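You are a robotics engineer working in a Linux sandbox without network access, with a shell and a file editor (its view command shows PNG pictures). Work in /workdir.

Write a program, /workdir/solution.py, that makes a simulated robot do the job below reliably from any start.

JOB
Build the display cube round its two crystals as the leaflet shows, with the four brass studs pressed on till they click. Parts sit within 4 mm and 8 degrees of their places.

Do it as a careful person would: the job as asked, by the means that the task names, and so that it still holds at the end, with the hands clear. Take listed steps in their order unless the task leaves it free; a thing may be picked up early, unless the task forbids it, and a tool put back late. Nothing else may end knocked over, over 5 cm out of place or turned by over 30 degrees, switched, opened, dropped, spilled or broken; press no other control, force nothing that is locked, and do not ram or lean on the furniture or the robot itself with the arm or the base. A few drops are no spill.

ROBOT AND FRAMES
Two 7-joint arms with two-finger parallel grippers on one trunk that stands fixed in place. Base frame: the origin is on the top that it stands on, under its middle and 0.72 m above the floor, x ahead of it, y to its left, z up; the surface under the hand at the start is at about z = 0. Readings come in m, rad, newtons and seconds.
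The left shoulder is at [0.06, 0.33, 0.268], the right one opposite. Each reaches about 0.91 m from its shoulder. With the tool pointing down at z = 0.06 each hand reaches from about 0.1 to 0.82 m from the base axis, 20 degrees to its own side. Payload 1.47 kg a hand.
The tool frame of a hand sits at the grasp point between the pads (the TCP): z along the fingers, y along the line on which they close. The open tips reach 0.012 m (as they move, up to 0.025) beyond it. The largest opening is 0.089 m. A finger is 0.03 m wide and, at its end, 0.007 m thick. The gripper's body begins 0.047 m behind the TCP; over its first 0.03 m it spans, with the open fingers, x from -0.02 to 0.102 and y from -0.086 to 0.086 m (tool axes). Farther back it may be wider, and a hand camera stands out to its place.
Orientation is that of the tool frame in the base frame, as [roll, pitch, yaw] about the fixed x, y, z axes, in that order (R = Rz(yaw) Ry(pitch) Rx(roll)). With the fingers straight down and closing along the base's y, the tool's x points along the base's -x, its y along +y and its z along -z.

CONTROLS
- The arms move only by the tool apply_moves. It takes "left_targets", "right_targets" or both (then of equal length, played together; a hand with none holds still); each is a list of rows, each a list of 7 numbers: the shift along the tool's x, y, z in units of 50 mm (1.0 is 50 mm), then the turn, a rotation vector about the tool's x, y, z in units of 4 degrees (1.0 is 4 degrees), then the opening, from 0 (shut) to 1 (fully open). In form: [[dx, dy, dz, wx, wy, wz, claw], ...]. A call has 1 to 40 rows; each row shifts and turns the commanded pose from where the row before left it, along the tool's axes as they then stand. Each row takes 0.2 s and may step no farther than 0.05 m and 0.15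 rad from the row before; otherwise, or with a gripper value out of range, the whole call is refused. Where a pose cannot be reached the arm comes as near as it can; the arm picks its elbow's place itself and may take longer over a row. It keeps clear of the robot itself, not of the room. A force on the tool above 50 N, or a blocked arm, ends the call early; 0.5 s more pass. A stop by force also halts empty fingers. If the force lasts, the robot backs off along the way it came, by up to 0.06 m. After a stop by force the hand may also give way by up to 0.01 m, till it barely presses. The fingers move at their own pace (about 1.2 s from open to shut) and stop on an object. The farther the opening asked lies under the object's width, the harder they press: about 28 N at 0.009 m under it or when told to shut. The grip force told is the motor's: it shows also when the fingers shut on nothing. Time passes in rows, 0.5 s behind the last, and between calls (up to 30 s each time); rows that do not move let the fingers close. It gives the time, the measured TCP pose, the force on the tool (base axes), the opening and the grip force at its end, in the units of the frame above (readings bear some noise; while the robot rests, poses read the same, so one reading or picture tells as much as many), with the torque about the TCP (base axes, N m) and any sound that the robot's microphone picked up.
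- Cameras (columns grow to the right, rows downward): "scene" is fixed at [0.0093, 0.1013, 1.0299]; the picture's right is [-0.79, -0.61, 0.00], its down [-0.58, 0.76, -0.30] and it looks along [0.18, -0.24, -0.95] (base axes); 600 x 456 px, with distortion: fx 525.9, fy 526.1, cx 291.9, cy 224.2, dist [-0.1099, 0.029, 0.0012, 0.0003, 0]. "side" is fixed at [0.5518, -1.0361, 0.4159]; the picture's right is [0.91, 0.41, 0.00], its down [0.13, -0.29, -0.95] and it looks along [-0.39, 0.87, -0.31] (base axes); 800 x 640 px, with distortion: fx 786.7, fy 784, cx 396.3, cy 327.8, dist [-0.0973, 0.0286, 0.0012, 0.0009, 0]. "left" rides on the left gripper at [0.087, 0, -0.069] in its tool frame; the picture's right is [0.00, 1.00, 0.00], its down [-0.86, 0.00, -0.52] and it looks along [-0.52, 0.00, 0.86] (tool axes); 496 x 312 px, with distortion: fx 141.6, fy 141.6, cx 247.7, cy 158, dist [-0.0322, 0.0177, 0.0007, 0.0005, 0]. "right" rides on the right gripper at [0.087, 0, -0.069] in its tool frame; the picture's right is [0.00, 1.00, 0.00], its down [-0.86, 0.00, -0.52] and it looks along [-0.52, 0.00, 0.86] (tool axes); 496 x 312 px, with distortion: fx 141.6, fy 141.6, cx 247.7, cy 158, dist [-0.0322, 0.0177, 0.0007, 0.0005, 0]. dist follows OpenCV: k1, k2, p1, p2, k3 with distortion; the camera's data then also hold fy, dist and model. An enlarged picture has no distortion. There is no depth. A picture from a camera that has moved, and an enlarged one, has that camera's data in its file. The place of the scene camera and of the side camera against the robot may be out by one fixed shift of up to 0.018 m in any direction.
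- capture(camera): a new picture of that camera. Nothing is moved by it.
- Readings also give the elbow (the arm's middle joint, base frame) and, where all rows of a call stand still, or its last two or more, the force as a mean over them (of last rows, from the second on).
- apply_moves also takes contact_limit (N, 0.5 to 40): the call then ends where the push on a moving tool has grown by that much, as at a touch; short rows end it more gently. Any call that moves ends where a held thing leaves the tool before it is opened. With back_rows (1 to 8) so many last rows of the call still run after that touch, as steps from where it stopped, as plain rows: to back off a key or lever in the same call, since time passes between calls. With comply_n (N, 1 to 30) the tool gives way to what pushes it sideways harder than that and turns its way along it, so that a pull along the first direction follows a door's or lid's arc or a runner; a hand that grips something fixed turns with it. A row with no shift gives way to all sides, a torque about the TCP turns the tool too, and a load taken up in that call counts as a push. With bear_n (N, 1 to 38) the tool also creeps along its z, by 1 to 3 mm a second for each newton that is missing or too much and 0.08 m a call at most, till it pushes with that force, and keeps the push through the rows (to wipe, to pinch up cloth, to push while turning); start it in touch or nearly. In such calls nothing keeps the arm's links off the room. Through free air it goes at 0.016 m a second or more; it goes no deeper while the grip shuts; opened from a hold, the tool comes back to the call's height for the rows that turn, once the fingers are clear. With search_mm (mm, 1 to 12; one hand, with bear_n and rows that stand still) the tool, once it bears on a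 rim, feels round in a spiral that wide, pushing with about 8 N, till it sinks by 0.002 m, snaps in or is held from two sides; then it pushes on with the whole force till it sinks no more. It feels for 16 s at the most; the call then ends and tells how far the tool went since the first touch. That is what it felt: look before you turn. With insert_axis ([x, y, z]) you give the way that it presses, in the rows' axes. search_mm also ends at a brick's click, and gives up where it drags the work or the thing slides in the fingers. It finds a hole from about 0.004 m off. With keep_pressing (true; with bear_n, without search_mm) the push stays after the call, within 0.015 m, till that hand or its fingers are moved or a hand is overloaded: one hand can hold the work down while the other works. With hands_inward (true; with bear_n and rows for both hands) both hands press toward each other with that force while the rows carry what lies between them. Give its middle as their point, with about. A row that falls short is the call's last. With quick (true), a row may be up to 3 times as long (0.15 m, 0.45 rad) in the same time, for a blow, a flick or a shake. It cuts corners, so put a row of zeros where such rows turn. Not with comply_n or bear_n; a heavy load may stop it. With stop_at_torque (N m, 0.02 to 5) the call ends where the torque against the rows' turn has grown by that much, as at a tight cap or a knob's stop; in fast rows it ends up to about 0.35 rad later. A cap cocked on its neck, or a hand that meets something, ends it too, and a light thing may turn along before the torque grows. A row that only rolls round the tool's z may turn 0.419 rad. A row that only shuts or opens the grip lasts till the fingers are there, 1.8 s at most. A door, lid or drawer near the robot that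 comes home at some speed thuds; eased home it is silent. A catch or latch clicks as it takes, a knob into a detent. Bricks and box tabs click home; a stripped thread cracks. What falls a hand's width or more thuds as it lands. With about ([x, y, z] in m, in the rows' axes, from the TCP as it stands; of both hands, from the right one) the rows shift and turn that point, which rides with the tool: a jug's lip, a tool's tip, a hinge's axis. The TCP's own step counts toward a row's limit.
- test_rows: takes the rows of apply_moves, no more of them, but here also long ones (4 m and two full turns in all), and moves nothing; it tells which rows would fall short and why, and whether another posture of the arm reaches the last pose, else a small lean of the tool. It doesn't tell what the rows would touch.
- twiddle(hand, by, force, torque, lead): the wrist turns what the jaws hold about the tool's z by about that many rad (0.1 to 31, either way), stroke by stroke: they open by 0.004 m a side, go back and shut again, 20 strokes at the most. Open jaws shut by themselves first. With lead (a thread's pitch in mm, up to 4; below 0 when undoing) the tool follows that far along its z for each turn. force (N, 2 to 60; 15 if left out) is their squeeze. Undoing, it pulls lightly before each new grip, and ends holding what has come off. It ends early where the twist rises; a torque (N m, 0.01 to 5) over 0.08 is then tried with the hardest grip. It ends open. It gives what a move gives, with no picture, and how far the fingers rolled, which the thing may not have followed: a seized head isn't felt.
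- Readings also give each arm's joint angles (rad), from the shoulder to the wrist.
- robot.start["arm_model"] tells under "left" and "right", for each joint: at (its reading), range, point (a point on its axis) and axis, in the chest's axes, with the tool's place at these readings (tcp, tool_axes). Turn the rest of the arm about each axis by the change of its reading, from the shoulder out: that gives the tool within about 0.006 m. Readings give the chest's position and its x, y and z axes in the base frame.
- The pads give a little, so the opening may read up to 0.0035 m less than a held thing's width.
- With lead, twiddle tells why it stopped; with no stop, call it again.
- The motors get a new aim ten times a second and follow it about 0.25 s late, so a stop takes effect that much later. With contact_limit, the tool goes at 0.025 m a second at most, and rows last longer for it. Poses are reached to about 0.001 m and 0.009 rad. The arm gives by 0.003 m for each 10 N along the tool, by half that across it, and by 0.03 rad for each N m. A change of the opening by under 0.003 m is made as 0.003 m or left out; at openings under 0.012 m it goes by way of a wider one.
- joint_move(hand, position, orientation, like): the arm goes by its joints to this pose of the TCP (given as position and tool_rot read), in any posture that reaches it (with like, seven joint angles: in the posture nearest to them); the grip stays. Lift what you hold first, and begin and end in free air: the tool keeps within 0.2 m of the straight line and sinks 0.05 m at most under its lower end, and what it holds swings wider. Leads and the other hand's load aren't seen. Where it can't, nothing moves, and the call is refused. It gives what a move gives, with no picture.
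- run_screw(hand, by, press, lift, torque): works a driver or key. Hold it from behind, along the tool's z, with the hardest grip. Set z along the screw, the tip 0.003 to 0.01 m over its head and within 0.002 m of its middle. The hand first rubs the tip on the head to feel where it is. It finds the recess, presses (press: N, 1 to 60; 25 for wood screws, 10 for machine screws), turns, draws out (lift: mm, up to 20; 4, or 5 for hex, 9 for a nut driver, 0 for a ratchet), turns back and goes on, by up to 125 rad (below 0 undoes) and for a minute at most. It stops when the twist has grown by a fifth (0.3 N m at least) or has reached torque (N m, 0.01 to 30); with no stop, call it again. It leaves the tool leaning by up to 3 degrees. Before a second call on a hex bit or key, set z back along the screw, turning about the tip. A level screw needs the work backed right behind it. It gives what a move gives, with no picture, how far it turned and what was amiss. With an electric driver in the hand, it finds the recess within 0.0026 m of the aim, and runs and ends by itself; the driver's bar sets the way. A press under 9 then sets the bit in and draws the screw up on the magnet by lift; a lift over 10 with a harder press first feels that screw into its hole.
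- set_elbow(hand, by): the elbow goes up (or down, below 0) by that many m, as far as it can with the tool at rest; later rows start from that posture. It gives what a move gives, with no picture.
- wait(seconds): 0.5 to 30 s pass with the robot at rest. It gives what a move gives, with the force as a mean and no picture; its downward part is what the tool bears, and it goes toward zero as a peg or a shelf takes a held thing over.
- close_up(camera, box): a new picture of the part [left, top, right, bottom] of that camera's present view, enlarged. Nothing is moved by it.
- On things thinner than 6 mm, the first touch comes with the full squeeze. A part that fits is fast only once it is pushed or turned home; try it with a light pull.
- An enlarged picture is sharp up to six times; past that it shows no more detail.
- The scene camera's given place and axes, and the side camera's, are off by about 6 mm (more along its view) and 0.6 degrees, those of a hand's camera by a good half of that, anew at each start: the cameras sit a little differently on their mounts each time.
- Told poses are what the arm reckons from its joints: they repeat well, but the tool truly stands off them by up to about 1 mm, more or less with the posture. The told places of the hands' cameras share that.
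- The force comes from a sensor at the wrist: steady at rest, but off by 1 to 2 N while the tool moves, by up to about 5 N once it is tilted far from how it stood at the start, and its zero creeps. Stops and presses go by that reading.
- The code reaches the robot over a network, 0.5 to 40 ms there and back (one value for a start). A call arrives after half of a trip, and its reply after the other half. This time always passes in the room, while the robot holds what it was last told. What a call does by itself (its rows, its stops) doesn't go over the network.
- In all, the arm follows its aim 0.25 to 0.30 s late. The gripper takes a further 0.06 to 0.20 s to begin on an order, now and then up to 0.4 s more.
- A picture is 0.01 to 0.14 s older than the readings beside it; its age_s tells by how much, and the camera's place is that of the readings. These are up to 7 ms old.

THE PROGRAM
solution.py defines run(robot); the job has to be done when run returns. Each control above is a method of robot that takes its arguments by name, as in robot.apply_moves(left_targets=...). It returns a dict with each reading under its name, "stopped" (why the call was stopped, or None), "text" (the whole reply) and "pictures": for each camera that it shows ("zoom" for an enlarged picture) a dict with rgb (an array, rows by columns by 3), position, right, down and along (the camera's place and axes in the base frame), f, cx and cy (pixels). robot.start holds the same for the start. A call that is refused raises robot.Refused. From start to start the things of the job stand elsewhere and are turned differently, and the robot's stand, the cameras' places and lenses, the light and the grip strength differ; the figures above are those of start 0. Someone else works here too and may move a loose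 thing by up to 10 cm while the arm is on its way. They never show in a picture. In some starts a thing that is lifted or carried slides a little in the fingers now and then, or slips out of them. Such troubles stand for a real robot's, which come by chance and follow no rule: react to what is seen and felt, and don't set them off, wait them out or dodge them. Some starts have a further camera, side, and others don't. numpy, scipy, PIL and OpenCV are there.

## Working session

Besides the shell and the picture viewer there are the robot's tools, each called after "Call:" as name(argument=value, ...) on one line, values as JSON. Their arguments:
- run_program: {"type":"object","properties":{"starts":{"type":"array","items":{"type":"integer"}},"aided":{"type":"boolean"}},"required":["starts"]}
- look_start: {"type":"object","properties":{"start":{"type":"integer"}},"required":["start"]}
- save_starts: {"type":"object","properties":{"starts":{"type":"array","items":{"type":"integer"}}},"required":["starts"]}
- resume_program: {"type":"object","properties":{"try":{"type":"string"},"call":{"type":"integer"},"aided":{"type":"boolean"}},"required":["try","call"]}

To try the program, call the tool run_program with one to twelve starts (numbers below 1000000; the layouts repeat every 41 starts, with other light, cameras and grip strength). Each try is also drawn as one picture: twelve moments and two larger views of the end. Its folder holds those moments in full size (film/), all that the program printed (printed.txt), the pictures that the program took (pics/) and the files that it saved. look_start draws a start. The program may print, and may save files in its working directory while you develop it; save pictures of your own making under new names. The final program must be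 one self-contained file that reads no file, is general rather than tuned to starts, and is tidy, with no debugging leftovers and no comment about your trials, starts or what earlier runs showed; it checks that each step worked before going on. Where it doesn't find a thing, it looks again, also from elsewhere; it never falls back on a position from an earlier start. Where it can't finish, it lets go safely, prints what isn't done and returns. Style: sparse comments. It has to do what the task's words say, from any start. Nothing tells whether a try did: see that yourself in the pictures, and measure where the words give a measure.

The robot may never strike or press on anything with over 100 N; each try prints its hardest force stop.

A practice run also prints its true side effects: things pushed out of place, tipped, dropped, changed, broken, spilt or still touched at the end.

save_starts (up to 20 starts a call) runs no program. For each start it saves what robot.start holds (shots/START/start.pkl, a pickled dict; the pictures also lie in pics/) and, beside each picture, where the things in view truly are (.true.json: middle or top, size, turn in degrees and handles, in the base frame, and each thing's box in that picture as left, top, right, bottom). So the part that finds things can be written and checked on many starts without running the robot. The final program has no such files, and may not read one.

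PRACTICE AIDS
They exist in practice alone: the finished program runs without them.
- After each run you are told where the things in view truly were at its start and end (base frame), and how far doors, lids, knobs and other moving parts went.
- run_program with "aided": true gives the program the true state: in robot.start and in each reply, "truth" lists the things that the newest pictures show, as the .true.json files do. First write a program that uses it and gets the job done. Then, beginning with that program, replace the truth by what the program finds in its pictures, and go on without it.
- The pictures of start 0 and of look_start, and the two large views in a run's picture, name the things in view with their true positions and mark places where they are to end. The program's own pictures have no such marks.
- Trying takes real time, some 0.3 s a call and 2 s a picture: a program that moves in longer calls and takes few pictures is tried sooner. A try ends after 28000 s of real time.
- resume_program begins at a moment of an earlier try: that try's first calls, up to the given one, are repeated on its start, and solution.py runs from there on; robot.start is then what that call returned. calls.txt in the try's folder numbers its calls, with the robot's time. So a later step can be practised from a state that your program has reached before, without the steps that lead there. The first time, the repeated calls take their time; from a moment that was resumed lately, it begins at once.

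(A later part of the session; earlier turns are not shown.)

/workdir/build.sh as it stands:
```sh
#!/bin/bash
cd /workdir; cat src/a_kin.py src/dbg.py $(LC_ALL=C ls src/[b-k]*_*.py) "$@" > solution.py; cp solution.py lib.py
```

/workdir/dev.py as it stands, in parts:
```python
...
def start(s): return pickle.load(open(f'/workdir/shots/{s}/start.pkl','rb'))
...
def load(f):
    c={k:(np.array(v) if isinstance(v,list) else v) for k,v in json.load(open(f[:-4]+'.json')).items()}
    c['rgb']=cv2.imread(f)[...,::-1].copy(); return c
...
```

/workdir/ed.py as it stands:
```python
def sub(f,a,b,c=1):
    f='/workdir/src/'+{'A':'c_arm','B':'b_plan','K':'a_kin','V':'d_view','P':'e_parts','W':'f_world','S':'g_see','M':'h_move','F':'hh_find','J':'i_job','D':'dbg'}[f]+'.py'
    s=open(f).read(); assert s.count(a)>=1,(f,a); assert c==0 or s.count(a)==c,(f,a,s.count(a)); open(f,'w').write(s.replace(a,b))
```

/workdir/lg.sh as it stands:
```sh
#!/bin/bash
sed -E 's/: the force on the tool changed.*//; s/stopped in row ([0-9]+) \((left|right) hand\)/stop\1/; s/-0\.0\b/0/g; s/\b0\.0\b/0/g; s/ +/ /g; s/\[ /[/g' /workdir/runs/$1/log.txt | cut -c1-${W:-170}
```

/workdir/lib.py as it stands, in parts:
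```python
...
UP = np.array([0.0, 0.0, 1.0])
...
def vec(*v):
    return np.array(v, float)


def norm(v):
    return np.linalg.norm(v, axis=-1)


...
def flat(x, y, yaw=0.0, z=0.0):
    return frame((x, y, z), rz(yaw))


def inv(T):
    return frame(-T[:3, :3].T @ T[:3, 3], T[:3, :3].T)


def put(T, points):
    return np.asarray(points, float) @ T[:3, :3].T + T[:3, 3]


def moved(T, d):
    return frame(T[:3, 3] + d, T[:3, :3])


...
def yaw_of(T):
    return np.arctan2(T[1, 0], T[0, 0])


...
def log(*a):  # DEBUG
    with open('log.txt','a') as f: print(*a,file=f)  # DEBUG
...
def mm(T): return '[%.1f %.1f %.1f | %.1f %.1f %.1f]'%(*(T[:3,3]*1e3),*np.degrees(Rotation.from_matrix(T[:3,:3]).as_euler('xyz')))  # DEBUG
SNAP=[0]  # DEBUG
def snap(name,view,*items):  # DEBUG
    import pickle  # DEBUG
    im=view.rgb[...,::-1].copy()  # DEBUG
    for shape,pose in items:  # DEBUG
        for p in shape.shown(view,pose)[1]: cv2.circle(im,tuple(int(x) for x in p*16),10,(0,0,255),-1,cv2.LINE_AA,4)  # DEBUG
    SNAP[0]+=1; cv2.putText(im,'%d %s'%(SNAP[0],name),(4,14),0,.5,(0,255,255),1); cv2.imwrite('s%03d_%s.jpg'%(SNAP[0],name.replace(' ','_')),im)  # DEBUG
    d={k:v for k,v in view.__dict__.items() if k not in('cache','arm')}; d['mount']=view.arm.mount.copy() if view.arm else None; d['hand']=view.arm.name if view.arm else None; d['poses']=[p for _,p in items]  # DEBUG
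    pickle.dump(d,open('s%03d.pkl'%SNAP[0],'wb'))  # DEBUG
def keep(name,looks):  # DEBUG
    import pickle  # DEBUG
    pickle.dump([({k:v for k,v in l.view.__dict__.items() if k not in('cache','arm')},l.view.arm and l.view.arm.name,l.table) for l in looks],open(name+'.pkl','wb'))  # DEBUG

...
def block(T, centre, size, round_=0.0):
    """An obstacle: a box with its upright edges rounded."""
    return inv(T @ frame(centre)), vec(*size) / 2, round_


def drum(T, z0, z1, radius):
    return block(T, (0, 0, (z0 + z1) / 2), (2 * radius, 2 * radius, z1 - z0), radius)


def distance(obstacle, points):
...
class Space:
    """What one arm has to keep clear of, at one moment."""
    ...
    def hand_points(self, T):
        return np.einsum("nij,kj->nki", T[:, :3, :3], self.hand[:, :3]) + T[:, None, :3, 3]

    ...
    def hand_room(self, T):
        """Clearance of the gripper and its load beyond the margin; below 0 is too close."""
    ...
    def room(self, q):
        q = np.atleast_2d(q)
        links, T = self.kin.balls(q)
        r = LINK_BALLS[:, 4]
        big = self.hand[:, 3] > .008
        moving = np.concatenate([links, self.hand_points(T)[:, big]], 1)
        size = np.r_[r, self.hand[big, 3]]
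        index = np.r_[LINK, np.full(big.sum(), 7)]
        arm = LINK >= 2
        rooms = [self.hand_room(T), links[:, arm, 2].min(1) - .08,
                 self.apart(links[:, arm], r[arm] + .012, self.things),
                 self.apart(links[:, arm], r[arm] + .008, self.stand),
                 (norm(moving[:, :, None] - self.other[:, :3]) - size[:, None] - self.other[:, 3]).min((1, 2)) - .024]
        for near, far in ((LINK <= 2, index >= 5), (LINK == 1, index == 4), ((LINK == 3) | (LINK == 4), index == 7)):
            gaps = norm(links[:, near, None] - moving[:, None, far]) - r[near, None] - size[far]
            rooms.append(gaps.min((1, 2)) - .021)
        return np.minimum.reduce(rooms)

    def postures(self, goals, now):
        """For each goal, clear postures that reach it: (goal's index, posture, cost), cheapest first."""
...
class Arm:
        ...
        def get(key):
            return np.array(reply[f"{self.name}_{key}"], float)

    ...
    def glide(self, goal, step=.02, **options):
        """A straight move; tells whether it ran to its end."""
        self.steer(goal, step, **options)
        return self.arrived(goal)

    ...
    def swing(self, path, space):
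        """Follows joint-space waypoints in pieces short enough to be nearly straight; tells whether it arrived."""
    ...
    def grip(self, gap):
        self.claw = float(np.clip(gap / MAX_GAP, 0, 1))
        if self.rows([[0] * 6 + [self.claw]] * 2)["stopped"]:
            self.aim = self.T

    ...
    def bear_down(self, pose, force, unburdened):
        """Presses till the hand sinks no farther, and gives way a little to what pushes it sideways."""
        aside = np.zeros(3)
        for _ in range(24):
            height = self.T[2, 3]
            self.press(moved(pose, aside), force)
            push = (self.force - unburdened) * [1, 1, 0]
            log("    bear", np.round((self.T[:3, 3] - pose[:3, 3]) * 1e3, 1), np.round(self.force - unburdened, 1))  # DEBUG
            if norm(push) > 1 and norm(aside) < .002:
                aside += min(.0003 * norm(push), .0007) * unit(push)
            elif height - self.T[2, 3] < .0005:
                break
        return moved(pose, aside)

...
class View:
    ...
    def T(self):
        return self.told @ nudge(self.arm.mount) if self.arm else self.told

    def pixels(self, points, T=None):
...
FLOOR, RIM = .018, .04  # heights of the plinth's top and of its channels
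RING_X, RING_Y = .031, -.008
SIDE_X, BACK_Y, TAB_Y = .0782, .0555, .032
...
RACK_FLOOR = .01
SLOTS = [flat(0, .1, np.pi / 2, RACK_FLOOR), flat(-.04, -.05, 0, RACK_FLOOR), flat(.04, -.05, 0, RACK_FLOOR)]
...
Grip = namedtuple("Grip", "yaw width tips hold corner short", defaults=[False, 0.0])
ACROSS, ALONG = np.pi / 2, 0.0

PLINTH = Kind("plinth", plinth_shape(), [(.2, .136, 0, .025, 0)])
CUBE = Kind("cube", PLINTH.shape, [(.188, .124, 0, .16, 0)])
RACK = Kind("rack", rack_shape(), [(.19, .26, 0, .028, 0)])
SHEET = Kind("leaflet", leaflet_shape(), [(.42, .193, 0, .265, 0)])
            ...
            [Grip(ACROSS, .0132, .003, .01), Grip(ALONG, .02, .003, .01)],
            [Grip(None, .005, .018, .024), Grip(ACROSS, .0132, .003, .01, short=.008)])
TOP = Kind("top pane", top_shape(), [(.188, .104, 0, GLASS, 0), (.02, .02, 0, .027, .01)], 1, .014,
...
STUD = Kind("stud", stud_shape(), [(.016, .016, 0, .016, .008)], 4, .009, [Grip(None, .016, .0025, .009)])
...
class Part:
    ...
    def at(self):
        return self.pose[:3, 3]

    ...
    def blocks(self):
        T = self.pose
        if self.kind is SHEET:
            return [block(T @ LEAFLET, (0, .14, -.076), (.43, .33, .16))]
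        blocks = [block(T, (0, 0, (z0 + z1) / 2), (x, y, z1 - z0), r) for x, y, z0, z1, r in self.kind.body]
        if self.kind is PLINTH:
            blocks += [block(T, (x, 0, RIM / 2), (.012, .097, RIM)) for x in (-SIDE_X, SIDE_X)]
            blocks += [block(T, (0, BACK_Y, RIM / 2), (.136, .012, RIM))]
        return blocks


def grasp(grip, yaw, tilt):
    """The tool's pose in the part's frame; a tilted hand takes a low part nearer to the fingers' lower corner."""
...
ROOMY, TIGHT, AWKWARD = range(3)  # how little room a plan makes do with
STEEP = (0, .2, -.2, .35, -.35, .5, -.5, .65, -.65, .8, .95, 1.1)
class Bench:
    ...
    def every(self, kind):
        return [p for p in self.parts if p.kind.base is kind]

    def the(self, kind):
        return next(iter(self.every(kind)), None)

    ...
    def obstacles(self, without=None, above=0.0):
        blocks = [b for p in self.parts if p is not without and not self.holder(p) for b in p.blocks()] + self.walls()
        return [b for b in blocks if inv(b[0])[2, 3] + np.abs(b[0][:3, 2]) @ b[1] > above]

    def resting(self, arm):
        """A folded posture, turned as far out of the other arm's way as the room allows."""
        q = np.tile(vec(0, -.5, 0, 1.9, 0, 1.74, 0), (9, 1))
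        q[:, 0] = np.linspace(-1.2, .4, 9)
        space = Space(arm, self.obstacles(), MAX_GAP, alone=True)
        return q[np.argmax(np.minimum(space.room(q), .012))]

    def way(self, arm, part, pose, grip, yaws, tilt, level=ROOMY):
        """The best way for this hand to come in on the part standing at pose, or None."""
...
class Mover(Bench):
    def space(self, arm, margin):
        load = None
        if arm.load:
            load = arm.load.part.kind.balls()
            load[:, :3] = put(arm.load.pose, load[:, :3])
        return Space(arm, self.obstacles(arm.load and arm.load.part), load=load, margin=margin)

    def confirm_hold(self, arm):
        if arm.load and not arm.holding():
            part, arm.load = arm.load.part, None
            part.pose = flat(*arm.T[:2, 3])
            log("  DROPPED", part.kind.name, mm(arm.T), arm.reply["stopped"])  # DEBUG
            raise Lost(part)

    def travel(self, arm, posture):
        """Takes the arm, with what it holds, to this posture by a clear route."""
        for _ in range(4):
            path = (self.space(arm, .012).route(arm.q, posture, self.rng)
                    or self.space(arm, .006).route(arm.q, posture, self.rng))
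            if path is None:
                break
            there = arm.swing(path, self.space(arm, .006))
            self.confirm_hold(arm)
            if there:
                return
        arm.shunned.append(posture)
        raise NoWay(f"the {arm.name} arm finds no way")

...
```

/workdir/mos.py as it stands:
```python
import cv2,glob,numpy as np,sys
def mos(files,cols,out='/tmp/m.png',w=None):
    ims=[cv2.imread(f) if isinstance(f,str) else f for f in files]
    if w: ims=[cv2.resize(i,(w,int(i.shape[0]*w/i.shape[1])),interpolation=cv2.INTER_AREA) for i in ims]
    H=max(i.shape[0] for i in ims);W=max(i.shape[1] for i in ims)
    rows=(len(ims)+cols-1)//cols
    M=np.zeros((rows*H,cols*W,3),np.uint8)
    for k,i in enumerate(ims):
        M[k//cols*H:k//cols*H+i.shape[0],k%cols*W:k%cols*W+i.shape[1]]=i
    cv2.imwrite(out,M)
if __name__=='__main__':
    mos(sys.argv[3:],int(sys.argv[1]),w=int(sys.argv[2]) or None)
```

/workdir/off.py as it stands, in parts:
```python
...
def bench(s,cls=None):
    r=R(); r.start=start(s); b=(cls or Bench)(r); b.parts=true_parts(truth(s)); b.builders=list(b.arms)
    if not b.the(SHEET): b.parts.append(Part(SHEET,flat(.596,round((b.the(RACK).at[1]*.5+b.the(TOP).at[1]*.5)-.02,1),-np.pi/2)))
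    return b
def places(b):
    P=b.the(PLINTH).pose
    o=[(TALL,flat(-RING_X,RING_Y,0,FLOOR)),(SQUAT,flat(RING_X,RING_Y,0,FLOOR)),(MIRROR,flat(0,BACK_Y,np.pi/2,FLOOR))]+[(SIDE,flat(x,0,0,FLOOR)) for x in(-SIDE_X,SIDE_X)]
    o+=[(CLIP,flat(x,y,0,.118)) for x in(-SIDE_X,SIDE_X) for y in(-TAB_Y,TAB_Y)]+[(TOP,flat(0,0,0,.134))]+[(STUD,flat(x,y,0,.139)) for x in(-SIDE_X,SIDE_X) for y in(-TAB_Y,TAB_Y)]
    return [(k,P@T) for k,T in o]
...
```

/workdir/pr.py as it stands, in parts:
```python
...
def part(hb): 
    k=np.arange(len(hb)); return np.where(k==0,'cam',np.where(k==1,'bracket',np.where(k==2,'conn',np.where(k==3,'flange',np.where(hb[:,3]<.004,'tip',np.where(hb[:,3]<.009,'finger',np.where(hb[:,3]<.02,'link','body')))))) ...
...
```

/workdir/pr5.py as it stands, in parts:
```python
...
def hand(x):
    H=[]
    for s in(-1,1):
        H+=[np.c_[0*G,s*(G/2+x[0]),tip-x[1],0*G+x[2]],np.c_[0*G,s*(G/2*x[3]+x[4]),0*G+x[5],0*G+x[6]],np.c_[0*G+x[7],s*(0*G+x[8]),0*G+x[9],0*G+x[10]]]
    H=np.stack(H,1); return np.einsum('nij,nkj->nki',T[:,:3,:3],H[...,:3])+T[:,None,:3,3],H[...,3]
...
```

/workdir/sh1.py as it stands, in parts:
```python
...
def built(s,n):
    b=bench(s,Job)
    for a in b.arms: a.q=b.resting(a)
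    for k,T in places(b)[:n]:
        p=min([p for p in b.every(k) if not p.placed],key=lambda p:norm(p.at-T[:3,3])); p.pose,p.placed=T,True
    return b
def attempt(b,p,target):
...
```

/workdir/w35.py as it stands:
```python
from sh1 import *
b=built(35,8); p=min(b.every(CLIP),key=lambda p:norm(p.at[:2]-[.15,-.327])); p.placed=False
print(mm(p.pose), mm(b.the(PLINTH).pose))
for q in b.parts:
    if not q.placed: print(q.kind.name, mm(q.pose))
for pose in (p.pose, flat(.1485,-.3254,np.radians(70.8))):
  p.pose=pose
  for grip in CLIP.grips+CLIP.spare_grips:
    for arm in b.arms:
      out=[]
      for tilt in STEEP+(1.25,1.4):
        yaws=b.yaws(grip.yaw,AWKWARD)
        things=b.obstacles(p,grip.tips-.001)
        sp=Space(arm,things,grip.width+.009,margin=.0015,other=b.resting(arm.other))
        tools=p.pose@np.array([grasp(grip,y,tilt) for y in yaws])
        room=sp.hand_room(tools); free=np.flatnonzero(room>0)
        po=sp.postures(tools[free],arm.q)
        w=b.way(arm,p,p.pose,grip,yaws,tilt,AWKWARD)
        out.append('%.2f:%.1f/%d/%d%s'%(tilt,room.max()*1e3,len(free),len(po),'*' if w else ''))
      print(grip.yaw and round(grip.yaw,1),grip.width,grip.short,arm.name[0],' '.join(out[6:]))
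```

View /workdir/runs/028_start53/film.png

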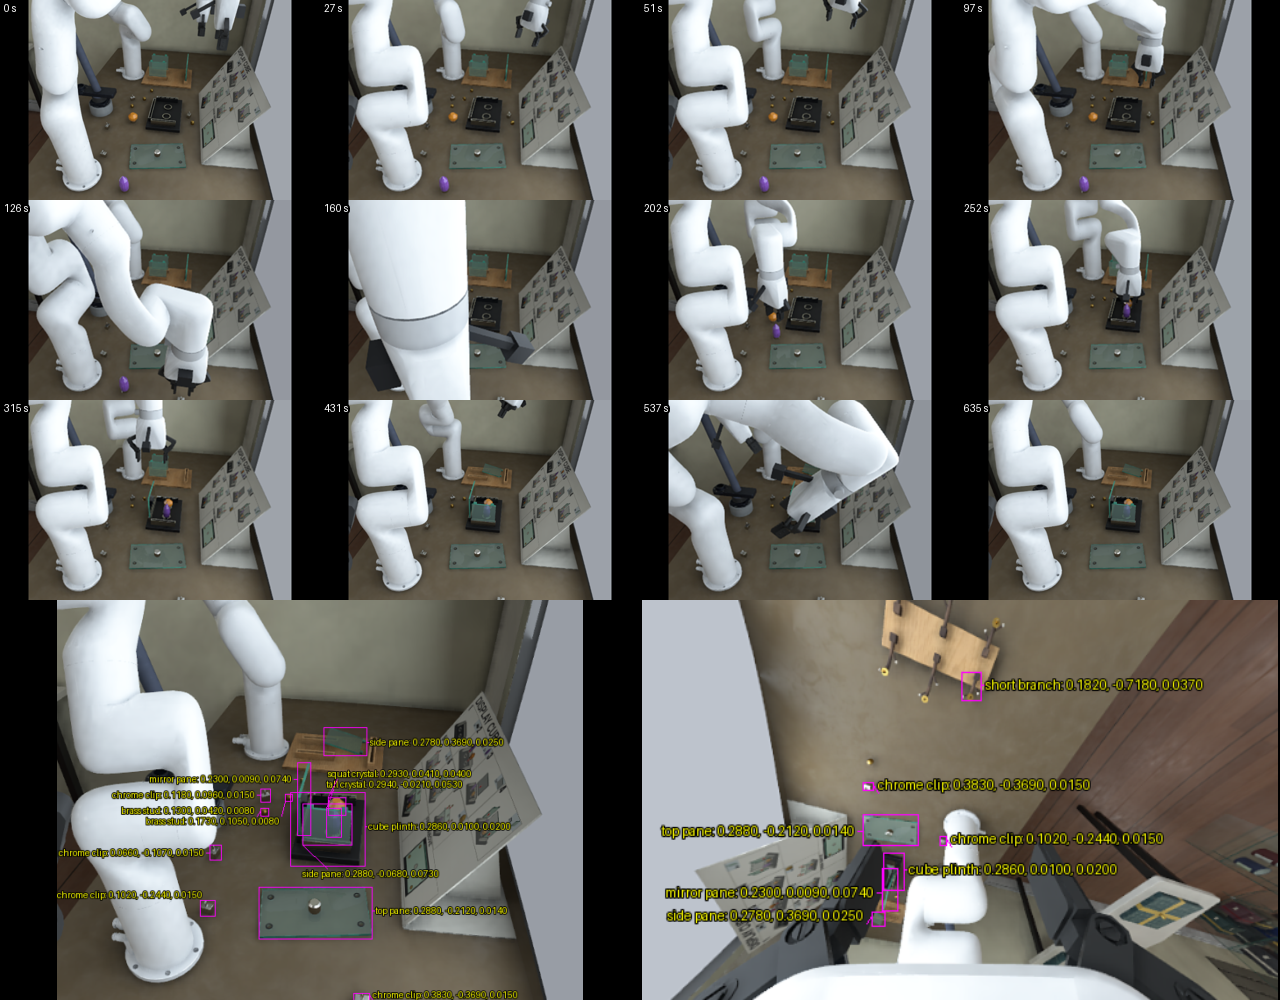

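```bash
cd /workdir && cat > rk.py <<'EOF'
from sh1 import *
import mos
b=bench(12,Job); T=b.the(RACK).pose; print(mm(T))
# ortho views of the rack from late pictures of start 53
import glob,json
out=[]
for f in sorted(glob.glob('runs/028_start53/pics/*_zoom.png'))[-260:]:
    v=lv(f); uv=v.pixels(put(T,vec([0,.1,.028],[.04,-.05,.028],[-.04,-.05,.028])))
    n=((uv>30)&(uv<v.size-30)).all(1).sum(); eye=put(inv(T),v.T[:3,3])
    if n>=2: out.append((norm(eye[:2]),f))
out.sort(); print(out[:8])
ims=[]
for _,f in out[:4]:
    v=lv(f); X,Y=np.meshgrid(np.arange(-.12,.12,.0005),np.arange(.15,-.15,-.0005))
    uv=v.pixels(put(T,np.stack([X,Y,np.full(X.shape,.028)],-1))).astype(np.float32)
    im=cv2.remap(v.rgb[...,::-1].copy(),uv[...,0],uv[...,1],cv2.INTER_CUBIC)
    for k in range(0,601,40): cv2.line(im,(0,k+20),(8,k+20),(0,255,255)); cv2.line(im,(k,0),(k,8),(0,255,255))
    ims.append(im)
mos.mos(ims,4)
EOF
python3 rk.py
```

```text
[255.0 331.0 0.0 | 0.0 0.0 -90.0]
[(np.float64(0.05004897601350102), 'runs/028_start53/pics/550_zoom.png'), (np.float64(0.06656004807690571), 'runs/028_start53/pics/266_zoom.png'), (np.float64(0.06736000296912108), 'runs/028_start53/pics/270_zoom.png'), (np.float64(0.0964320486145555), 'runs/028_start53/pics/331_zoom.png'), (np.float64(0.09747374005341129), 'runs/028_start53/pics/327_zoom.png'), (np.float64(0.12998326815402053), 'runs/028_start53/pics/445_zoom.png'), (np.float64(0.1316633586082324), 'runs/028_start53/pics/221_zoom.png'), (np.float64(0.13195912245843408), 'runs/028_start53/pics/217_zoom.png')]
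```

View /tmp/m.png

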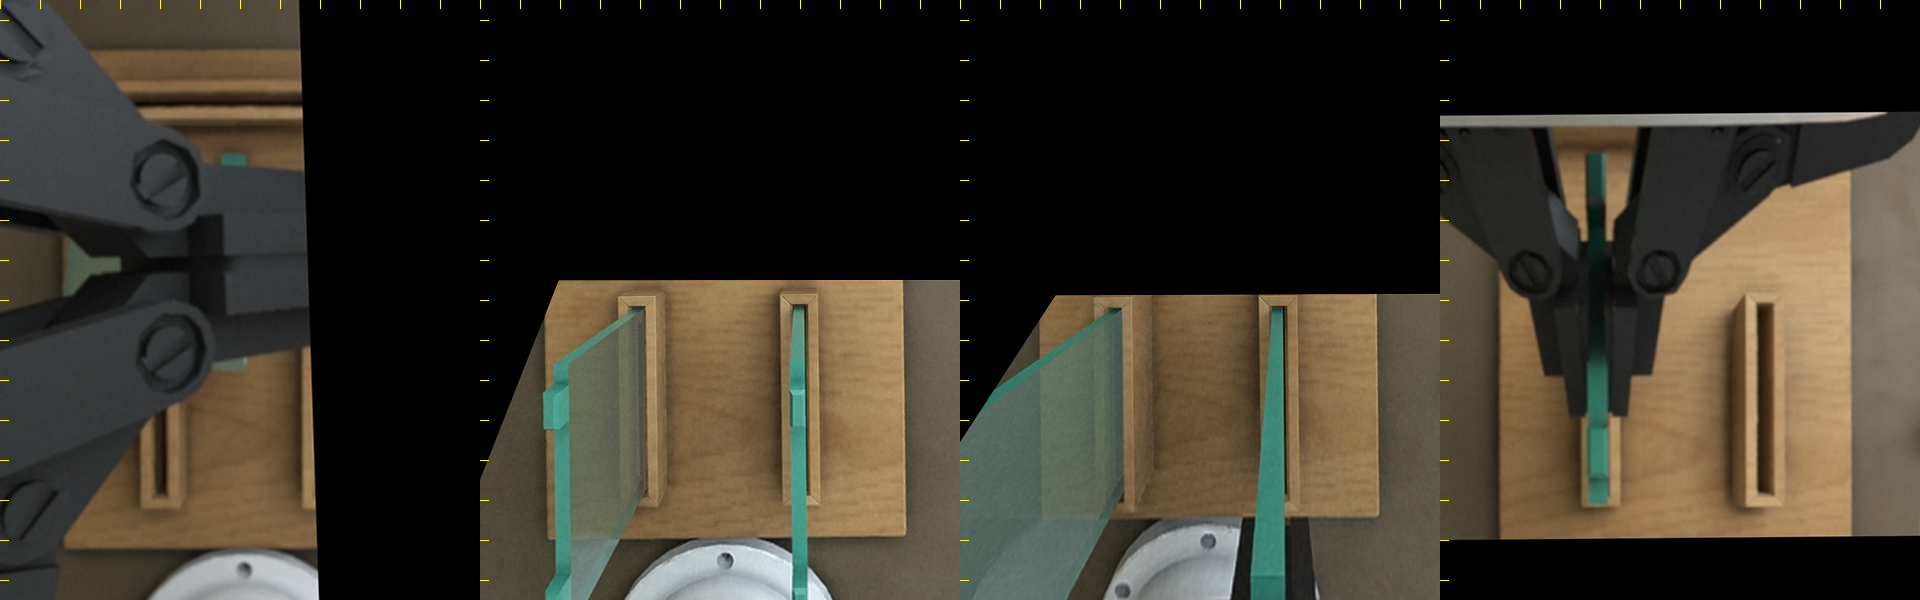

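```bash
cd /workdir && rm -rf src_bak2 && cp -r src src_bak2 && cat > /tmp/e1.py <<'EOF'
from ed import *
sub(P,'[(.2, .136, 0, .025, 0)])','[(.2, .136, 0, FLOOR, 0)])')
sub(P,'[(.19, .26, 0, .028, 0)])','[(.19, .26, 0, RACK_FLOOR, 0)])')
sub(P,'''            blocks += [block(T, (0, BACK_Y, RIM / 2), (.136, .012, RIM))]
''','''            blocks += [block(T, (0, BACK_Y, RIM / 2), (.136, .012, RIM))]
            blocks += [drum(T @ flat(x, RING_Y), 0, .025, .0172) for x in (-RING_X, RING_X)]
        if self.kind is RACK:
            blocks += [block(T @ slot, (0, 0, 0), (.019, y, .036)) for slot, y in zip(SLOTS, (.146, .106, .106))]
''')
sub(P,'''[Grip(None, .005, .018, .024), Grip(ACROSS, .0132, .003, .01, short=.008)])''',
 '''[Grip(None, .005, .018, .024), *[Grip(ACROSS, .0132, .003, .01, short=d) for d in (.008, .011)]])''')
sub(B,'self.other[:, 3]).min((1, 2)) - .024]','self.other[:, 3]).min((1, 2)) - .038]')
sub(D,'SNAP=[0]  # DEBUG','''SNAP=[0]  # DEBUG
MISHAP={}  # DEBUG
DOOM=[None,None]  # DEBUG
def doom(robot,place):  # DEBUG
    DOOM[1]=DOOM[1] or np.random.default_rng(int(robot.start['pictures']['scene']['rgb'].sum())+len(MISHAP)); r=DOOM[1].uniform(size=3); p,lift=MISHAP.get(place.kind.name,(0,0))  # DEBUG
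    DOOM[0]=None if r[0]>p else 0 if r[1]<lift else .15+.85*r[2]  # DEBUG
def mishap(job,arm,path):  # DEBUG
    if arm.load and DOOM[0] is not None and (DOOM[0]==0)==(path is None):  # DEBUG
        f,DOOM[0]=DOOM[0],None  # DEBUG
        if path: u=f*(len(path)-1); k=int(u); arm.swing(path[:k+1]+[path[k]+(u-k)*(path[k+1]-path[k])],job.space(arm,.006))  # DEBUG
        else: arm.glide(moved(arm.aim,.025*UP*(not arm.load.part.kind.upright_pane)))  # DEBUG
        log('INJECT',round(f,2)); arm.grip(arm.gap+.006); arm.grip(0); job.confirm_hold(arm)  # DEBUG''')
sub(M,'''            there = arm.swing(path''','''            mishap(self, arm, path)  # DEBUG
            there = arm.swing(path''')
sub(J,'''        self.confirm_hold(arm)
        return arm, *onward''','''        self.confirm_hold(arm)
        mishap(self, arm, None)  # DEBUG
        return arm, *onward''')
sub(J,'''            for _ in range(24):
                try:''','''            doom(self.robot, place)  # DEBUG
            for _ in range(24):
                try:''')
EOF
python3 /tmp/e1.py 2>&1 || (cp /tmp/e1.py . && python3 e1.py); cat ed.py; ./build.sh; python3 w35.py | tail -6; (python3 off2.py $(seq 0 2 39) > o_even.txt 2>&1 &) ; python3 off2.py $(seq 1 2 39) > o_odd.txt 2>&1; sleep 20; sort -n o_even.txt o_odd.txt | cut -c1-170
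```

```text
Traceback (most recent call last):
  File "/tmp/e1.py", line 2, in <module>
    sub(P,'[(.2, .136, 0, .025, 0)])','[(.2, .136, 0, FLOOR, 0)])')
        ^
NameError: name 'P' is not defined
def sub(f,a,b,c=1):
    f='/workdir/src/'+{'A':'c_arm','B':'b_plan','K':'a_kin','V':'d_view','P':'e_parts','W':'f_world','S':'g_see','M':'h_move','F':'hh_find','J':'i_job','D':'dbg'}[f]+'.py'
    s=open(f).read(); assert s.count(a)>=1,(f,a); assert c==0 or s.count(a)==c,(f,a,s.count(a)); open(f,'w').write(s.replace(a,b))
0.0 0.02 0.0 l -0.50:-29.8/0/0 0.65:-22.7/0/0 -0.65:-22.7/0/0 0.80:-20.2/0/0 0.95:-18.8/0/0 1.10:-17.1/0/0 1.25:-15.3/0/0 1.40:-33.9/0/0
0.0 0.02 0.0 r -0.50:-29.8/0/0 0.65:-22.7/0/0 -0.65:-22.7/0/0 0.80:-20.2/0/0 0.95:-18.8/0/0 1.10:-17.1/0/0 1.25:-15.3/0/0 1.40:-33.9/0/0
None 0.005 0.0 l -0.50:-14.1/0/0 0.65:-13.5/0/0 -0.65:-13.5/0/0 0.80:-12.2/0/0 0.95:-10.1/0/0 1.10:-7.4/0/0 1.25:-4.3/0/0 1.40:-18.9/0/0
None 0.005 0.0 r -0.50:-14.1/0/0 0.65:-13.5/0/0 -0.65:-13.5/0/0 0.80:-12.2/0/0 0.95:-10.1/0/0 1.10:-7.4/0/0 1.25:-4.3/0/0 1.40:-18.9/0/0
1.6 0.0132 0.008 l -0.50:-5.1/0/0 0.65:-7.1/0/0 -0.65:-4.2/0/0 0.80:-3.7/0/0 0.95:-2.5/0/0 1.10:-0.8/0/0 1.25:-16.9/0/0 1.40:-33.9/0/0
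1.6 0.0132 0.008 r -0.50:-5.1/0/0 0.65:-7.1/0/0 -0.65:-4.2/0/0 0.80:-3.7/0/0 0.95:-2.5/0/0 1.10:-0.8/0/0 1.25:-16.9/0/0 1.40:-33.9/0/0
0 [8, 8] mingap 42 <sL-0.5> t*R-0.65 sL mL sR sR-0.25 cR-0.2 c*L-0.35 c*L0.35 c*pL-0.5 tR sL-0.2 sR-0.2 sL s*R0.8 26s
1 [8, 8] mingap 111 <sL0.65> tL s*R-0.35 mL-0.25 sL0.5 sL0.5 cL-0.2 cR cL c*L-0.35 tL sL-0.2 sL sL s*L-0.35 14s
2 [8, 8] mingap 70 tL sL mL sR sR cL cL-0.2 cL cR-0.2 tR sL-0.2 sL0.2 s*L0.35 s*L-0.35 9s
3 [8, 8] mingap 115 tR sL-0.2 mL sL0.5 sL-0.25 cR0.2 cL cL cR tL sL-0.2 sL s*R-0.5 s*!R-0.5 11s
4 [7, 4] mingap 116 tR0.2 s*L mL sL0.5 sL-0.25 c!L0.8 cL-0.2 cR cR-0.2 tL-0.2 sL-0.2 sL-0.2 sL-0.2 s*R-0.35 36s
5 [8, 8] mingap 48 tR0.2 sR mL sL0.5 sL-0.25 cL-0.2 c*pL-0.2 c*L-0.2 c*L-0.35 tL sR sL sL-0.2 s*L-0.5 13s
6 [8, 8] mingap 60 tL-0.2 sL mL sR sR cR-0.2 cR c*R c*R-0.5 tR sL-0.2 sL0.2 s*L-0.5 s*L-0.35 15s
7 [8, 8] mingap 67 tR sL mL sL-0.25 s!L-0.65 cR cL cL cL tL sL s*L-0.35 s*R-0.35 s*L-0.5 11s
8 [8, 8] mingap 59 tL sR mL sL sL-0.25 cL-0.2 cL-0.2 cL-0.2 c*L-0.2 tR sL0.2 sR-0.2 s*L-0.35 s*R-0.65 11s
9 [8, 8] mingap 44 tL sL mL sR-0.25 sR cL-0.2 cL-0.2 cL c*L-0.5 tL sL-0.2 sL sL s*R-0.65 9s
10 [8, 8] mingap 111 tL sL mL sR sR cL cR c*pL c*R0.8 tL sL sR s*L-0.35 s*!L-0.65 16s
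11 [8, 8] mingap 101 tR sL-0.2 mL sL-0.25 sL cR cR cR c*R-0.35 tL sR0.2 sR sL-0.2 s*R0.65 12s
12 [8, 8] mingap 77 <cL0.2> <sR-0.2> t*R-0.65 sL mL sR-0.25 sL0.5 cL cR cL0.2 c*L-0.5 tL sR-0.2 sR sR sR-0.2 15s
13 [8, 8] mingap 68 tR sR mL sL sL cR0.2 cL cR cL tL sR sL-0.2 sL-0.2 sL-0.2 4s
14 [8, 8] mingap 66 tR sL mL sR sL0.5 cL0.2 cL cL-0.2 c*L-0.35 tR sL-0.2 sL sL s*R-0.35 9s
15 [7, 3] mingap 43 tL-0.2 sL0.2 mL sL-0.25 sL-0.25 cL-0.2 c*pL-0.65 c*L0.8 c*L0.65 tL-0.2 sL-0.2 sL-0.2 s*R-0.2 s*R-0.5 16s
16 [8, 8] mingap 104 tR sR-0.2 mL sL-0.25 sL-0.25 cR cL cL cL tL sR-0.2 sR-0.2 sL s*L-0.35 7s
17 [8, 8] mingap 62 tL sL mL sR sR-0.25 cL cL cL c*L-0.35 tR sR sL sL st:FAIL[ 0.088 -0.26 ] 10s
18 [8, 3] mingap 129 t*L-0.5 sL0.2 mL sL sL-0.25 cL cL c*R-0.2 c*R-0.2 tL sL sL s*L-0.65 s*L0.65 11s
19 [8, 8] mingap 66 tL sL mL sR-0.25 s!R-0.35 cL-0.2 cL c*L-0.35 c*L tR sL sL0.2 sL sR 10s
20 [8, 8] mingap 47 tL sL mR sR sL0.5 cR c*L-0.35 c*L-0.35 c*R-0.65 tL sL sR s*L-0.5 s*R0.65 20s
21 [8, 7] mingap 124 tL sL mL sL sR cL-0.2 cL cR-0.2 c*R-0.65 tR-0.2 sL-0.2 sR s*L-0.65 s*!R0.95 14s
22 [8, 8] mingap 52 tL sL mL sR sR0.25 cL cL cL-0.2 c*L-0.5 tR sL-0.2 sL sL sL 8s
23 [8, 8] mingap 85 t*R-0.35 sL mL sL0.5 sL-0.25 cR cL c*pR-0.2 c*L-0.35 tL sL-0.2 sL sL-0.2 s*R-0.35 13s
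24 [6, 6] mingap 84 tR sR0.2 m!L-0.65 sL0.5 sL0.5 cR cR cR-0.2 c*!R-0.2 tR-0.2 sL-0.2 sR sR-0.2 s*!R0.95 28s
25 [8, 8] mingap 47 tL s*R-0.35 mL sR sL0.5 cL c*L0.95 c*R-0.65 c*L0.8 tL sL-0.2 sL sL-0.2 s*L-0.35 18s
26 [6, 7] mingap 51 tR sR mL-0.25 sL-0.25 sL-0.25 cL-0.2 cL cR-0.2 c*R0.5 tR sL-0.2 sL s*L-0.35 s*R-0.5 13s
27 [8, 7] mingap 114 tL sL mL sR sR-0.25 cL c*R-0.65 c*R-0.65 c*R-0.5 tR-0.2 sL-0.2 sL s*R-0.65 s*R-0.65 20s
28 [8, 8] mingap 94 tR sL mL s!L-0.65 sL-0.25 cR-0.2 cR cL c*L0.35 tR sR sR sL s*L-0.35 12s
29 [8, 8] mingap 85 tL sL mL sR-0.25 sL0.5 cR cL cL0.2 c*L-0.35 tR sL sL sL s*R-0.65 10s
30 [8, 8] mingap 110 t*R-0.35 sL mL sL-0.25 sL-0.25 cL-0.2 c*L-0.2 c*R-0.35 c*L-0.35 t*pR sL sL-0.2 sL sL 15s
31 [7, 8] mingap 61 tR s*L-0.35 mL sL0.5 sL-0.25 cR-0.2 cL-0.2 c*L-0.35 c*L-0.5 tR sR sL sL-0.2 sL 12s
32 [7, 6] mingap 101 <cR-0.2> t*L-0.65 sR0.2 mL sL-0.25 sL-0.25 cL-0.2 cL cR cR tL sL-0.2 sL sR sR 12s
33 [8, 8] mingap 79 tL-0.2 sR mL sR-0.25 sL0.5 cL cL cR0.2 c*L-0.35 tL sL sL sL-0.2 s*L-0.5 11s
34 [8, 8] mingap 47 tL sL mL sR sR c*pR c*R-0.2 c*L0.65 c*L-0.35 tL sL sL sL-0.2 s*L-0.35 15s
35 [8, 8] mingap 72 tL sL mL sR sR cL-0.2 c*R-0.2 c*R-0.65 c*!pR1.1 tL sL sL sL-0.2 sL-0.2 16s
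37 [8, 8] mingap 71 tL sL mL sR-0.25 sR cR cL0.2 c*L-0.35 c*L-0.35 tR sL-0.2 sL sL0.2 s*L-0.35 14s
39 [8, 8] mingap 57 tR sR mL0.5 sL-0.25 sL-0.25 cR c!R-0.2 cL c*pR tR sL sR sL sL-0.2 20sTraceback (most recent call last):
  File "/workdir/e1.py", line 2, in <module>
    sub(P,'[(.2, .136, 0, .025, 0)])','[(.2, .136, 0, FLOOR, 0)])')
        ^
NameError: name 'P' is not defined
```

```bash
cd /workdir && sort -n o_even.txt o_odd.txt > o_base.txt; echo "K,B,A,V,P,W,S,M,F,J,D='KBAVPWSMFJD'" >> ed.py && python3 e1.py && rm e1.py && ./build.sh; python3 w35.py | tail -4; W=200 ./lg.sh 027_start17 | grep -E -A8 "^pick stud" | tail -24;  cat > w17.py <<'EOF'
from sh1 import *
b=built(17,13); p=min(b.every(STUD),key=lambda p:norm(p.at[:2]-[.088,-.26])); p.placed=False
print(mm(p.pose), mm(b.the(PLINTH).pose))
for pose in (p.pose,):
  p.pose=pose
  for grip in STUD.grips+[Grip(None,.016,.0025,.009,short=d) for d in (.003,.005)]:
    for arm in b.arms:
      out=[]
      for tilt in STEEP+(1.25,):
        yaws=b.yaws(grip.yaw,AWKWARD)
        things=b.obstacles(p,grip.tips-.001)
        sp=Space(arm,things,grip.width+.009,margin=.0015,other=b.resting(arm.other))
        tools=p.pose@np.array([grasp(grip,y,tilt) for y in yaws])
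        room=sp.hand_room(tools); free=np.flatnonzero(room>0)
        po=sp.postures(tools[free],arm.q)
        w=b.way(arm,p,p.pose,grip,yaws,tilt,AWKWARD)
        out.append('%.2f:%.1f/%d/%d%s'%(tilt,room.max()*1e3,len(free),len(po),'*' if w else ''))
      print(grip.yaw and round(grip.yaw,1),grip.width,grip.short,arm.name[0],' '.join(out[5:]))
print(attempt(b,p,places(b)[13][1]))
EOF
python3 w17.py
```

```text
1.6 0.0132 0.008 l -0.50:-5.1/0/0 0.65:-7.1/0/0 -0.65:-4.2/0/0 0.80:-3.7/0/0 0.95:-2.5/0/0 1.10:-0.8/0/0 1.25:-16.9/0/0 1.40:-33.9/0/0
1.6 0.0132 0.008 r -0.50:-5.1/0/0 0.65:-7.1/0/0 -0.65:-4.2/0/0 0.80:-3.7/0/0 0.95:-2.5/0/0 1.10:-0.8/0/0 1.25:-16.9/0/0 1.40:-33.9/0/0
1.6 0.0132 0.011 l -0.50:-2.4/0/0 0.65:-4.4/0/0 -0.65:-1.7/0/0 0.80:-1.1/0/0 0.95:0.1/1/0 1.10:1.8/1/0 1.25:-16.9/0/0 1.40:-33.9/0/0
1.6 0.0132 0.011 r -0.50:-2.4/0/0 0.65:-4.4/0/0 -0.65:-1.7/0/0 0.80:-1.1/0/0 0.95:0.1/1/6* 1.10:1.8/1/5* 1.25:-16.9/0/0 1.40:-33.9/0/0
 measure plinth [0 0.4 0 | 0 0 0] 0.55 TRUE[1.3 0.9 0. ] t0
 load 0 0.67 0.0156 TRUE[0. -0. -0.8] t1
 load 0 0.68 0.0156 TRUE[0.3 -1. -0. ] t0
 measure clip [-78.2 32.3 118.0 | 0.2 -0.2 -179.6] 0.71 TRUE[-1.4 -0.5 0. ] t0
--
pick stud 0 right 0 0.016 0.016 [] 739.4
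 sight stud [383.5 -246.0 0 | 0 0 0.1] off [0.9 1.0 0 | 0 0 0] 0.69 0.86 TRUE[0.5 0. 0. ] t0
 gap 0.0161 [-1.3 0.8 0.1] [-0.3 0 0.3 | 0.1 0.1 -0.1] None
 grip [-0.3 -0.4 0 | 0 0 0] 0.74 TRUE[-0.2 0.2 0. ] t0
 lifted 0.0161 [-0.8 0.6 -0.6] None
 measure plinth [-0.2 0.7 0 | 0 0 -0.1] 0.63 TRUE[1.5 0.2 0. ] t0
 load 6.0 0.34 0.0161 TRUE[1.9 0. -0.3] t1
 load 6.0 0.35 0.0161 TRUE[1.6 0.1 0.1] t1
 measure clip [78.6 31.9 118.0 | 0 -0.1 -179.8] 0.71 TRUE[-0.8 -0.4 0. ] t0
--
pick stud 0 left 0 0.016 0.016 [] 784.4
 sight stud [124.5 -93.1 0 | 0 0 0] off [-1.2 -1.3 0 | 0 0 0] 0.69 0.84 TRUE[1.5 -0.9 0. ] t0
 gap 0.0156 [0.3 0.7 0.1] [0 0.1 0.3 | 0.1 -0.1 0] None
 grip [-1.3 -0.4 0 | 0 0 0] 0.77 TRUE[1.9 -0.5 -0. ] t0
 lifted 0.0156 [0. 0.3 -0.1] None
 measure plinth [0.2 -1.1 0 | 0 0 0.1] 0.72 TRUE[1.3 1.3 0. ] t0
 load 0 0.71 0.0156 TRUE[2.2 -0.8 -0.1] t0
 load 0 0.73 0.0156 TRUE[1.1 -0.9 0.1] t0
 measure clip [78.3 -31.8 118.0 | -0.2 0.2 0.4] 0.7 TRUE[0.9 2.1 0. ] t0
[88.0 -260.0 0.0 | 0.0 0.0 86.0] [312.0 0.0 0.0 | 0.0 0.0 -90.0]
None 0.016 0.0 l 0.50:-20.3/0/0 -0.50:-5.4/0/0 0.65:-16.4/0/0 -0.65:-5.6/0/0 0.80:-5.0/0/0 0.95:-3.8/0/0 1.10:-1.9/0/0 1.25:-14.9/0/0
None 0.016 0.0 r 0.50:-20.3/0/0 -0.50:-5.4/0/0 0.65:-16.4/0/0 -0.65:-5.6/0/0 0.80:-5.0/0/0 0.95:-3.8/0/0 1.10:-1.9/0/0 1.25:-14.9/0/0
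None 0.016 0.003 l 0.50:-18.8/0/0 -0.50:-4.0/0/0 0.65:-14.2/0/0 -0.65:-3.2/0/0 0.80:-2.5/0/0 0.95:-1.2/0/0 1.10:0.7/1/0 1.25:-14.9/0/0
None 0.016 0.003 r 0.50:-18.8/0/0 -0.50:-4.0/0/0 0.65:-14.2/0/0 -0.65:-3.2/0/0 0.80:-2.5/0/0 0.95:-1.2/0/0 1.10:0.7/1/0 1.25:-14.9/0/0
None 0.016 0.005 l 0.50:-17.4/0/0 -0.50:-2.7/0/0 0.65:-13.2/0/0 -0.65:-1.5/0/0 0.80:-0.8/0/0 0.95:0.5/1/0 1.10:2.5/3/0 1.25:-14.9/0/0
None 0.016 0.005 r 0.50:-17.4/0/0 -0.50:-2.7/0/0 0.65:-13.2/0/0 -0.65:-1.5/0/0 0.80:-0.8/0/0 0.95:0.5/1/4* 1.10:2.5/3/2* 1.25:-14.9/0/0
['NOSHOVE']
```

```bash
cd /workdir && W=200 ./lg.sh 027_start17 | grep -E -A7 "^pick stud" | head -24; cat runs/027_start17/printed.txt; cat > w17b.py <<'EOF'
from sh1 import *
import lib
b=built(17,13); p=min(b.every(STUD),key=lambda p:norm(p.at[:2]-[.088,-.26])); p.placed=False
for q in b.parts: print(q.kind.name,mm(q.pose)) if not q.placed else 0
arm=b.arms[1]
for short in (0,.003,.005):
  grip=Grip(None,.016,.0025,.009,short=short)
  for tilt in (-.5,-.35,-.65,.8,.95,1.1):
    sp=Space(arm,b.obstacles(p,.001),.025,margin=.0015,other=b.resting(arm.other))
    yaws=b.yaws(None,AWKWARD)
    tools=p.pose@np.array([grasp(grip,y,tilt) for y in yaws]); room=sp.hand_room(tools); k=room.argmax()
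    pts=sp.hand_points(tools[[k]])[0]; r=sp.hand[:,3]
    g=norm(pts[:,None]-sp.guard[:,:3])-sp.guard[:,3]-r[:,None]; i,j=np.unravel_index(g.argmin(),g.shape)
    st=[(distance(s,pts)-r).min() for s in sp.stand]
    print(short,tilt,'room %.1f'%(room[k]*1e3),'yaw',round(np.degrees(yaws[k]+yaw_of(p.pose))%360),'guard %.1f ball %d g%d'%(g.min()*1e3,i,j),pts[i].round(3),'stand %d %.1f'%(np.argmin(st),min(st)*1e3),'things %.1f'%(1e3*min((distance(s,pts)-r).min() for s in sp.things)))
EOF
python3 w17b.py
```

```text
pick stud 0 right 0.95 0.016 0.073 relay [] 108.8
 sight stud [87.3 -260.0 0 | 0 0 0] off [-0.6 1.2 0 | 0 0 0] 0.6 0.68 TRUE[0.7 -0. 0. ] t0
 gap 0.0156 [-0.9 0.6 -0.9] [-0.1 -0.2 -0.5 | 0 0.1 0] None
 grip [-0.5 -0.7 0 | 0 0 0] 0.55 TRUE[0.9 1. 0. ] t1
 lifted 0.0156 [-0.7 -0.2 -0.6] None
 load 0.5 0.67 0.0156 TRUE[1.6 0.8 0.2] t0
 set down [0.2 0.7 -0.3 | 0 0.2 0.1] [-0.5 0.1 -0.5] stop11
pick tall crystal 0 left 0 0.0285 0.016 [] 143.2
--
pick stud 0 right 0 0.016 0.016 [] 648.6
 sight stud [159.0 69.6 0 | 0 0 0] off [0.7 0 0 | 0 0 0] 0.74 0.85 TRUE[1. -0.6 0. ] t0
 gap 0.0156 [-1.1 0.1 -0.1] [0.2 0.1 -0.4 | -0.1 0 0] None
 grip [-0.1 0 0 | 0 0 0] 0.76 TRUE[-1.1 0. -0. ] t0
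 lifted 0.0156 [-0.9 0.5 -0.6] None
 measure plinth [-0.4 -0.4 0 | 0 0 0] 0.77 TRUE[1.3 1.3 0. ] t0
 load 0 0.59 0.0156 TRUE[0.1 -0.5 1.2] t0
 load 0 0.6 0.0156 TRUE[0.4 -0.6 0. ] t0
--
pick stud 0 right -0.2 0.016 0.016 [] 692.6
 sight stud [338.8 -154.4 0 | 0 0 0] off [0.1 -2.6 0 | 0 0 0] 0.69 0.9 TRUE[0.2 -0.6 0. ] t0
 gap 0.0156 [-1. 0.4 -0.3] [0.3 0.4 -0.2 | 0 -0.1 0.1] None
 grip [0.7 0.2 0 | 0 0 0] 0.94 TRUE[-0.5 -0.7 0. ] t0
 lifted 0.0156 [-0.8 0.5 -0.4] None
 measure plinth [0 0.4 0 | 0 0 0] 0.55 TRUE[1.3 0.9 0. ] t0
the cube is built
plinth [312.0 0.0 0.0 | 0.0 0.0 -90.0]
stud [88.0 -260.0 0.0 | 0.0 0.0 86.0]
leaflet [588.0 45.0 0.0 | 0.0 0.0 -91.0]
rack [284.1 231.8 0.0 | 0.0 0.0 -87.0]
0 -0.5 room -5.4 yaw 261 guard -5.4 ball 19 g4 [ 0.101 -0.281  0.019] stand 9 -1.8 things 130.3
0 -0.35 room -14.3 yaw 286 guard -14.3 ball 2 g5 [ 0.088 -0.261  0.142] stand 9 -4.1 things 164.5
0 -0.65 room -5.6 yaw 261 guard -5.6 ball 19 g4 [ 0.101 -0.279  0.022] stand 9 0.3 things 123.5
0 0.8 room -5.0 yaw 81 guard -5.0 ball 7 g4 [ 0.102 -0.276  0.025] stand 9 2.1 things 118.8
0 0.95 room -3.8 yaw 81 guard -3.8 ball 7 g4 [ 0.102 -0.274  0.027] stand 9 3.8 things 112.4
0 1.1 room -1.9 yaw 81 guard -1.9 ball 7 g4 [ 0.103 -0.271  0.028] stand 9 4.7 things 103.5
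0.003 -0.5 room -4.0 yaw 261 guard -3.1 ball 19 g4 [ 0.101 -0.278  0.019] stand 9 -1.5 things 129.0
0.003 -0.35 room -11.5 yaw 256 guard -11.5 ball 2 g5 [ 0.089 -0.258  0.142] stand 9 -1.4 things 129.2
0.003 -0.65 room -3.2 yaw 261 guard -3.2 ball 19 g4 [ 0.102 -0.276  0.022] stand 9 0.9 things 122.3
0.003 0.8 room -2.5 yaw 81 guard -2.5 ball 7 g4 [ 0.102 -0.273  0.025] stand 9 3.3 things 117.4
0.003 0.95 room -1.2 yaw 81 guard -1.2 ball 7 g4 [ 0.103 -0.271  0.027] stand 9 5.5 things 111.4
0.003 1.1 room 0.7 yaw 81 guard 0.7 ball 7 g4 [ 0.103 -0.268  0.028] stand 9 7.5 things 102.2
0.005 -0.5 room -2.7 yaw 261 guard -1.5 ball 19 g4 [ 0.102 -0.276  0.019] stand 9 -0.2 things 128.1
0.005 -0.35 room -9.5 yaw 256 guard -9.5 ball 2 g5 [ 0.089 -0.256  0.142] stand 9 -1.4 things 128.1
0.005 -0.65 room -1.5 yaw 261 guard -1.5 ball 19 g4 [ 0.102 -0.274  0.022] stand 9 2.2 things 121.5
0.005 0.8 room -0.8 yaw 81 guard -0.8 ball 7 g4 [ 0.102 -0.271  0.025] stand 9 4.6 things 116.5
0.005 0.95 room 0.5 yaw 81 guard 0.5 ball 7 g4 [ 0.103 -0.269  0.027] stand 9 6.9 things 110.7
0.005 1.1 room 2.5 yaw 81 guard 2.5 ball 7 g4 [ 0.103 -0.266  0.028] stand 9 9.0 things 101.3
```

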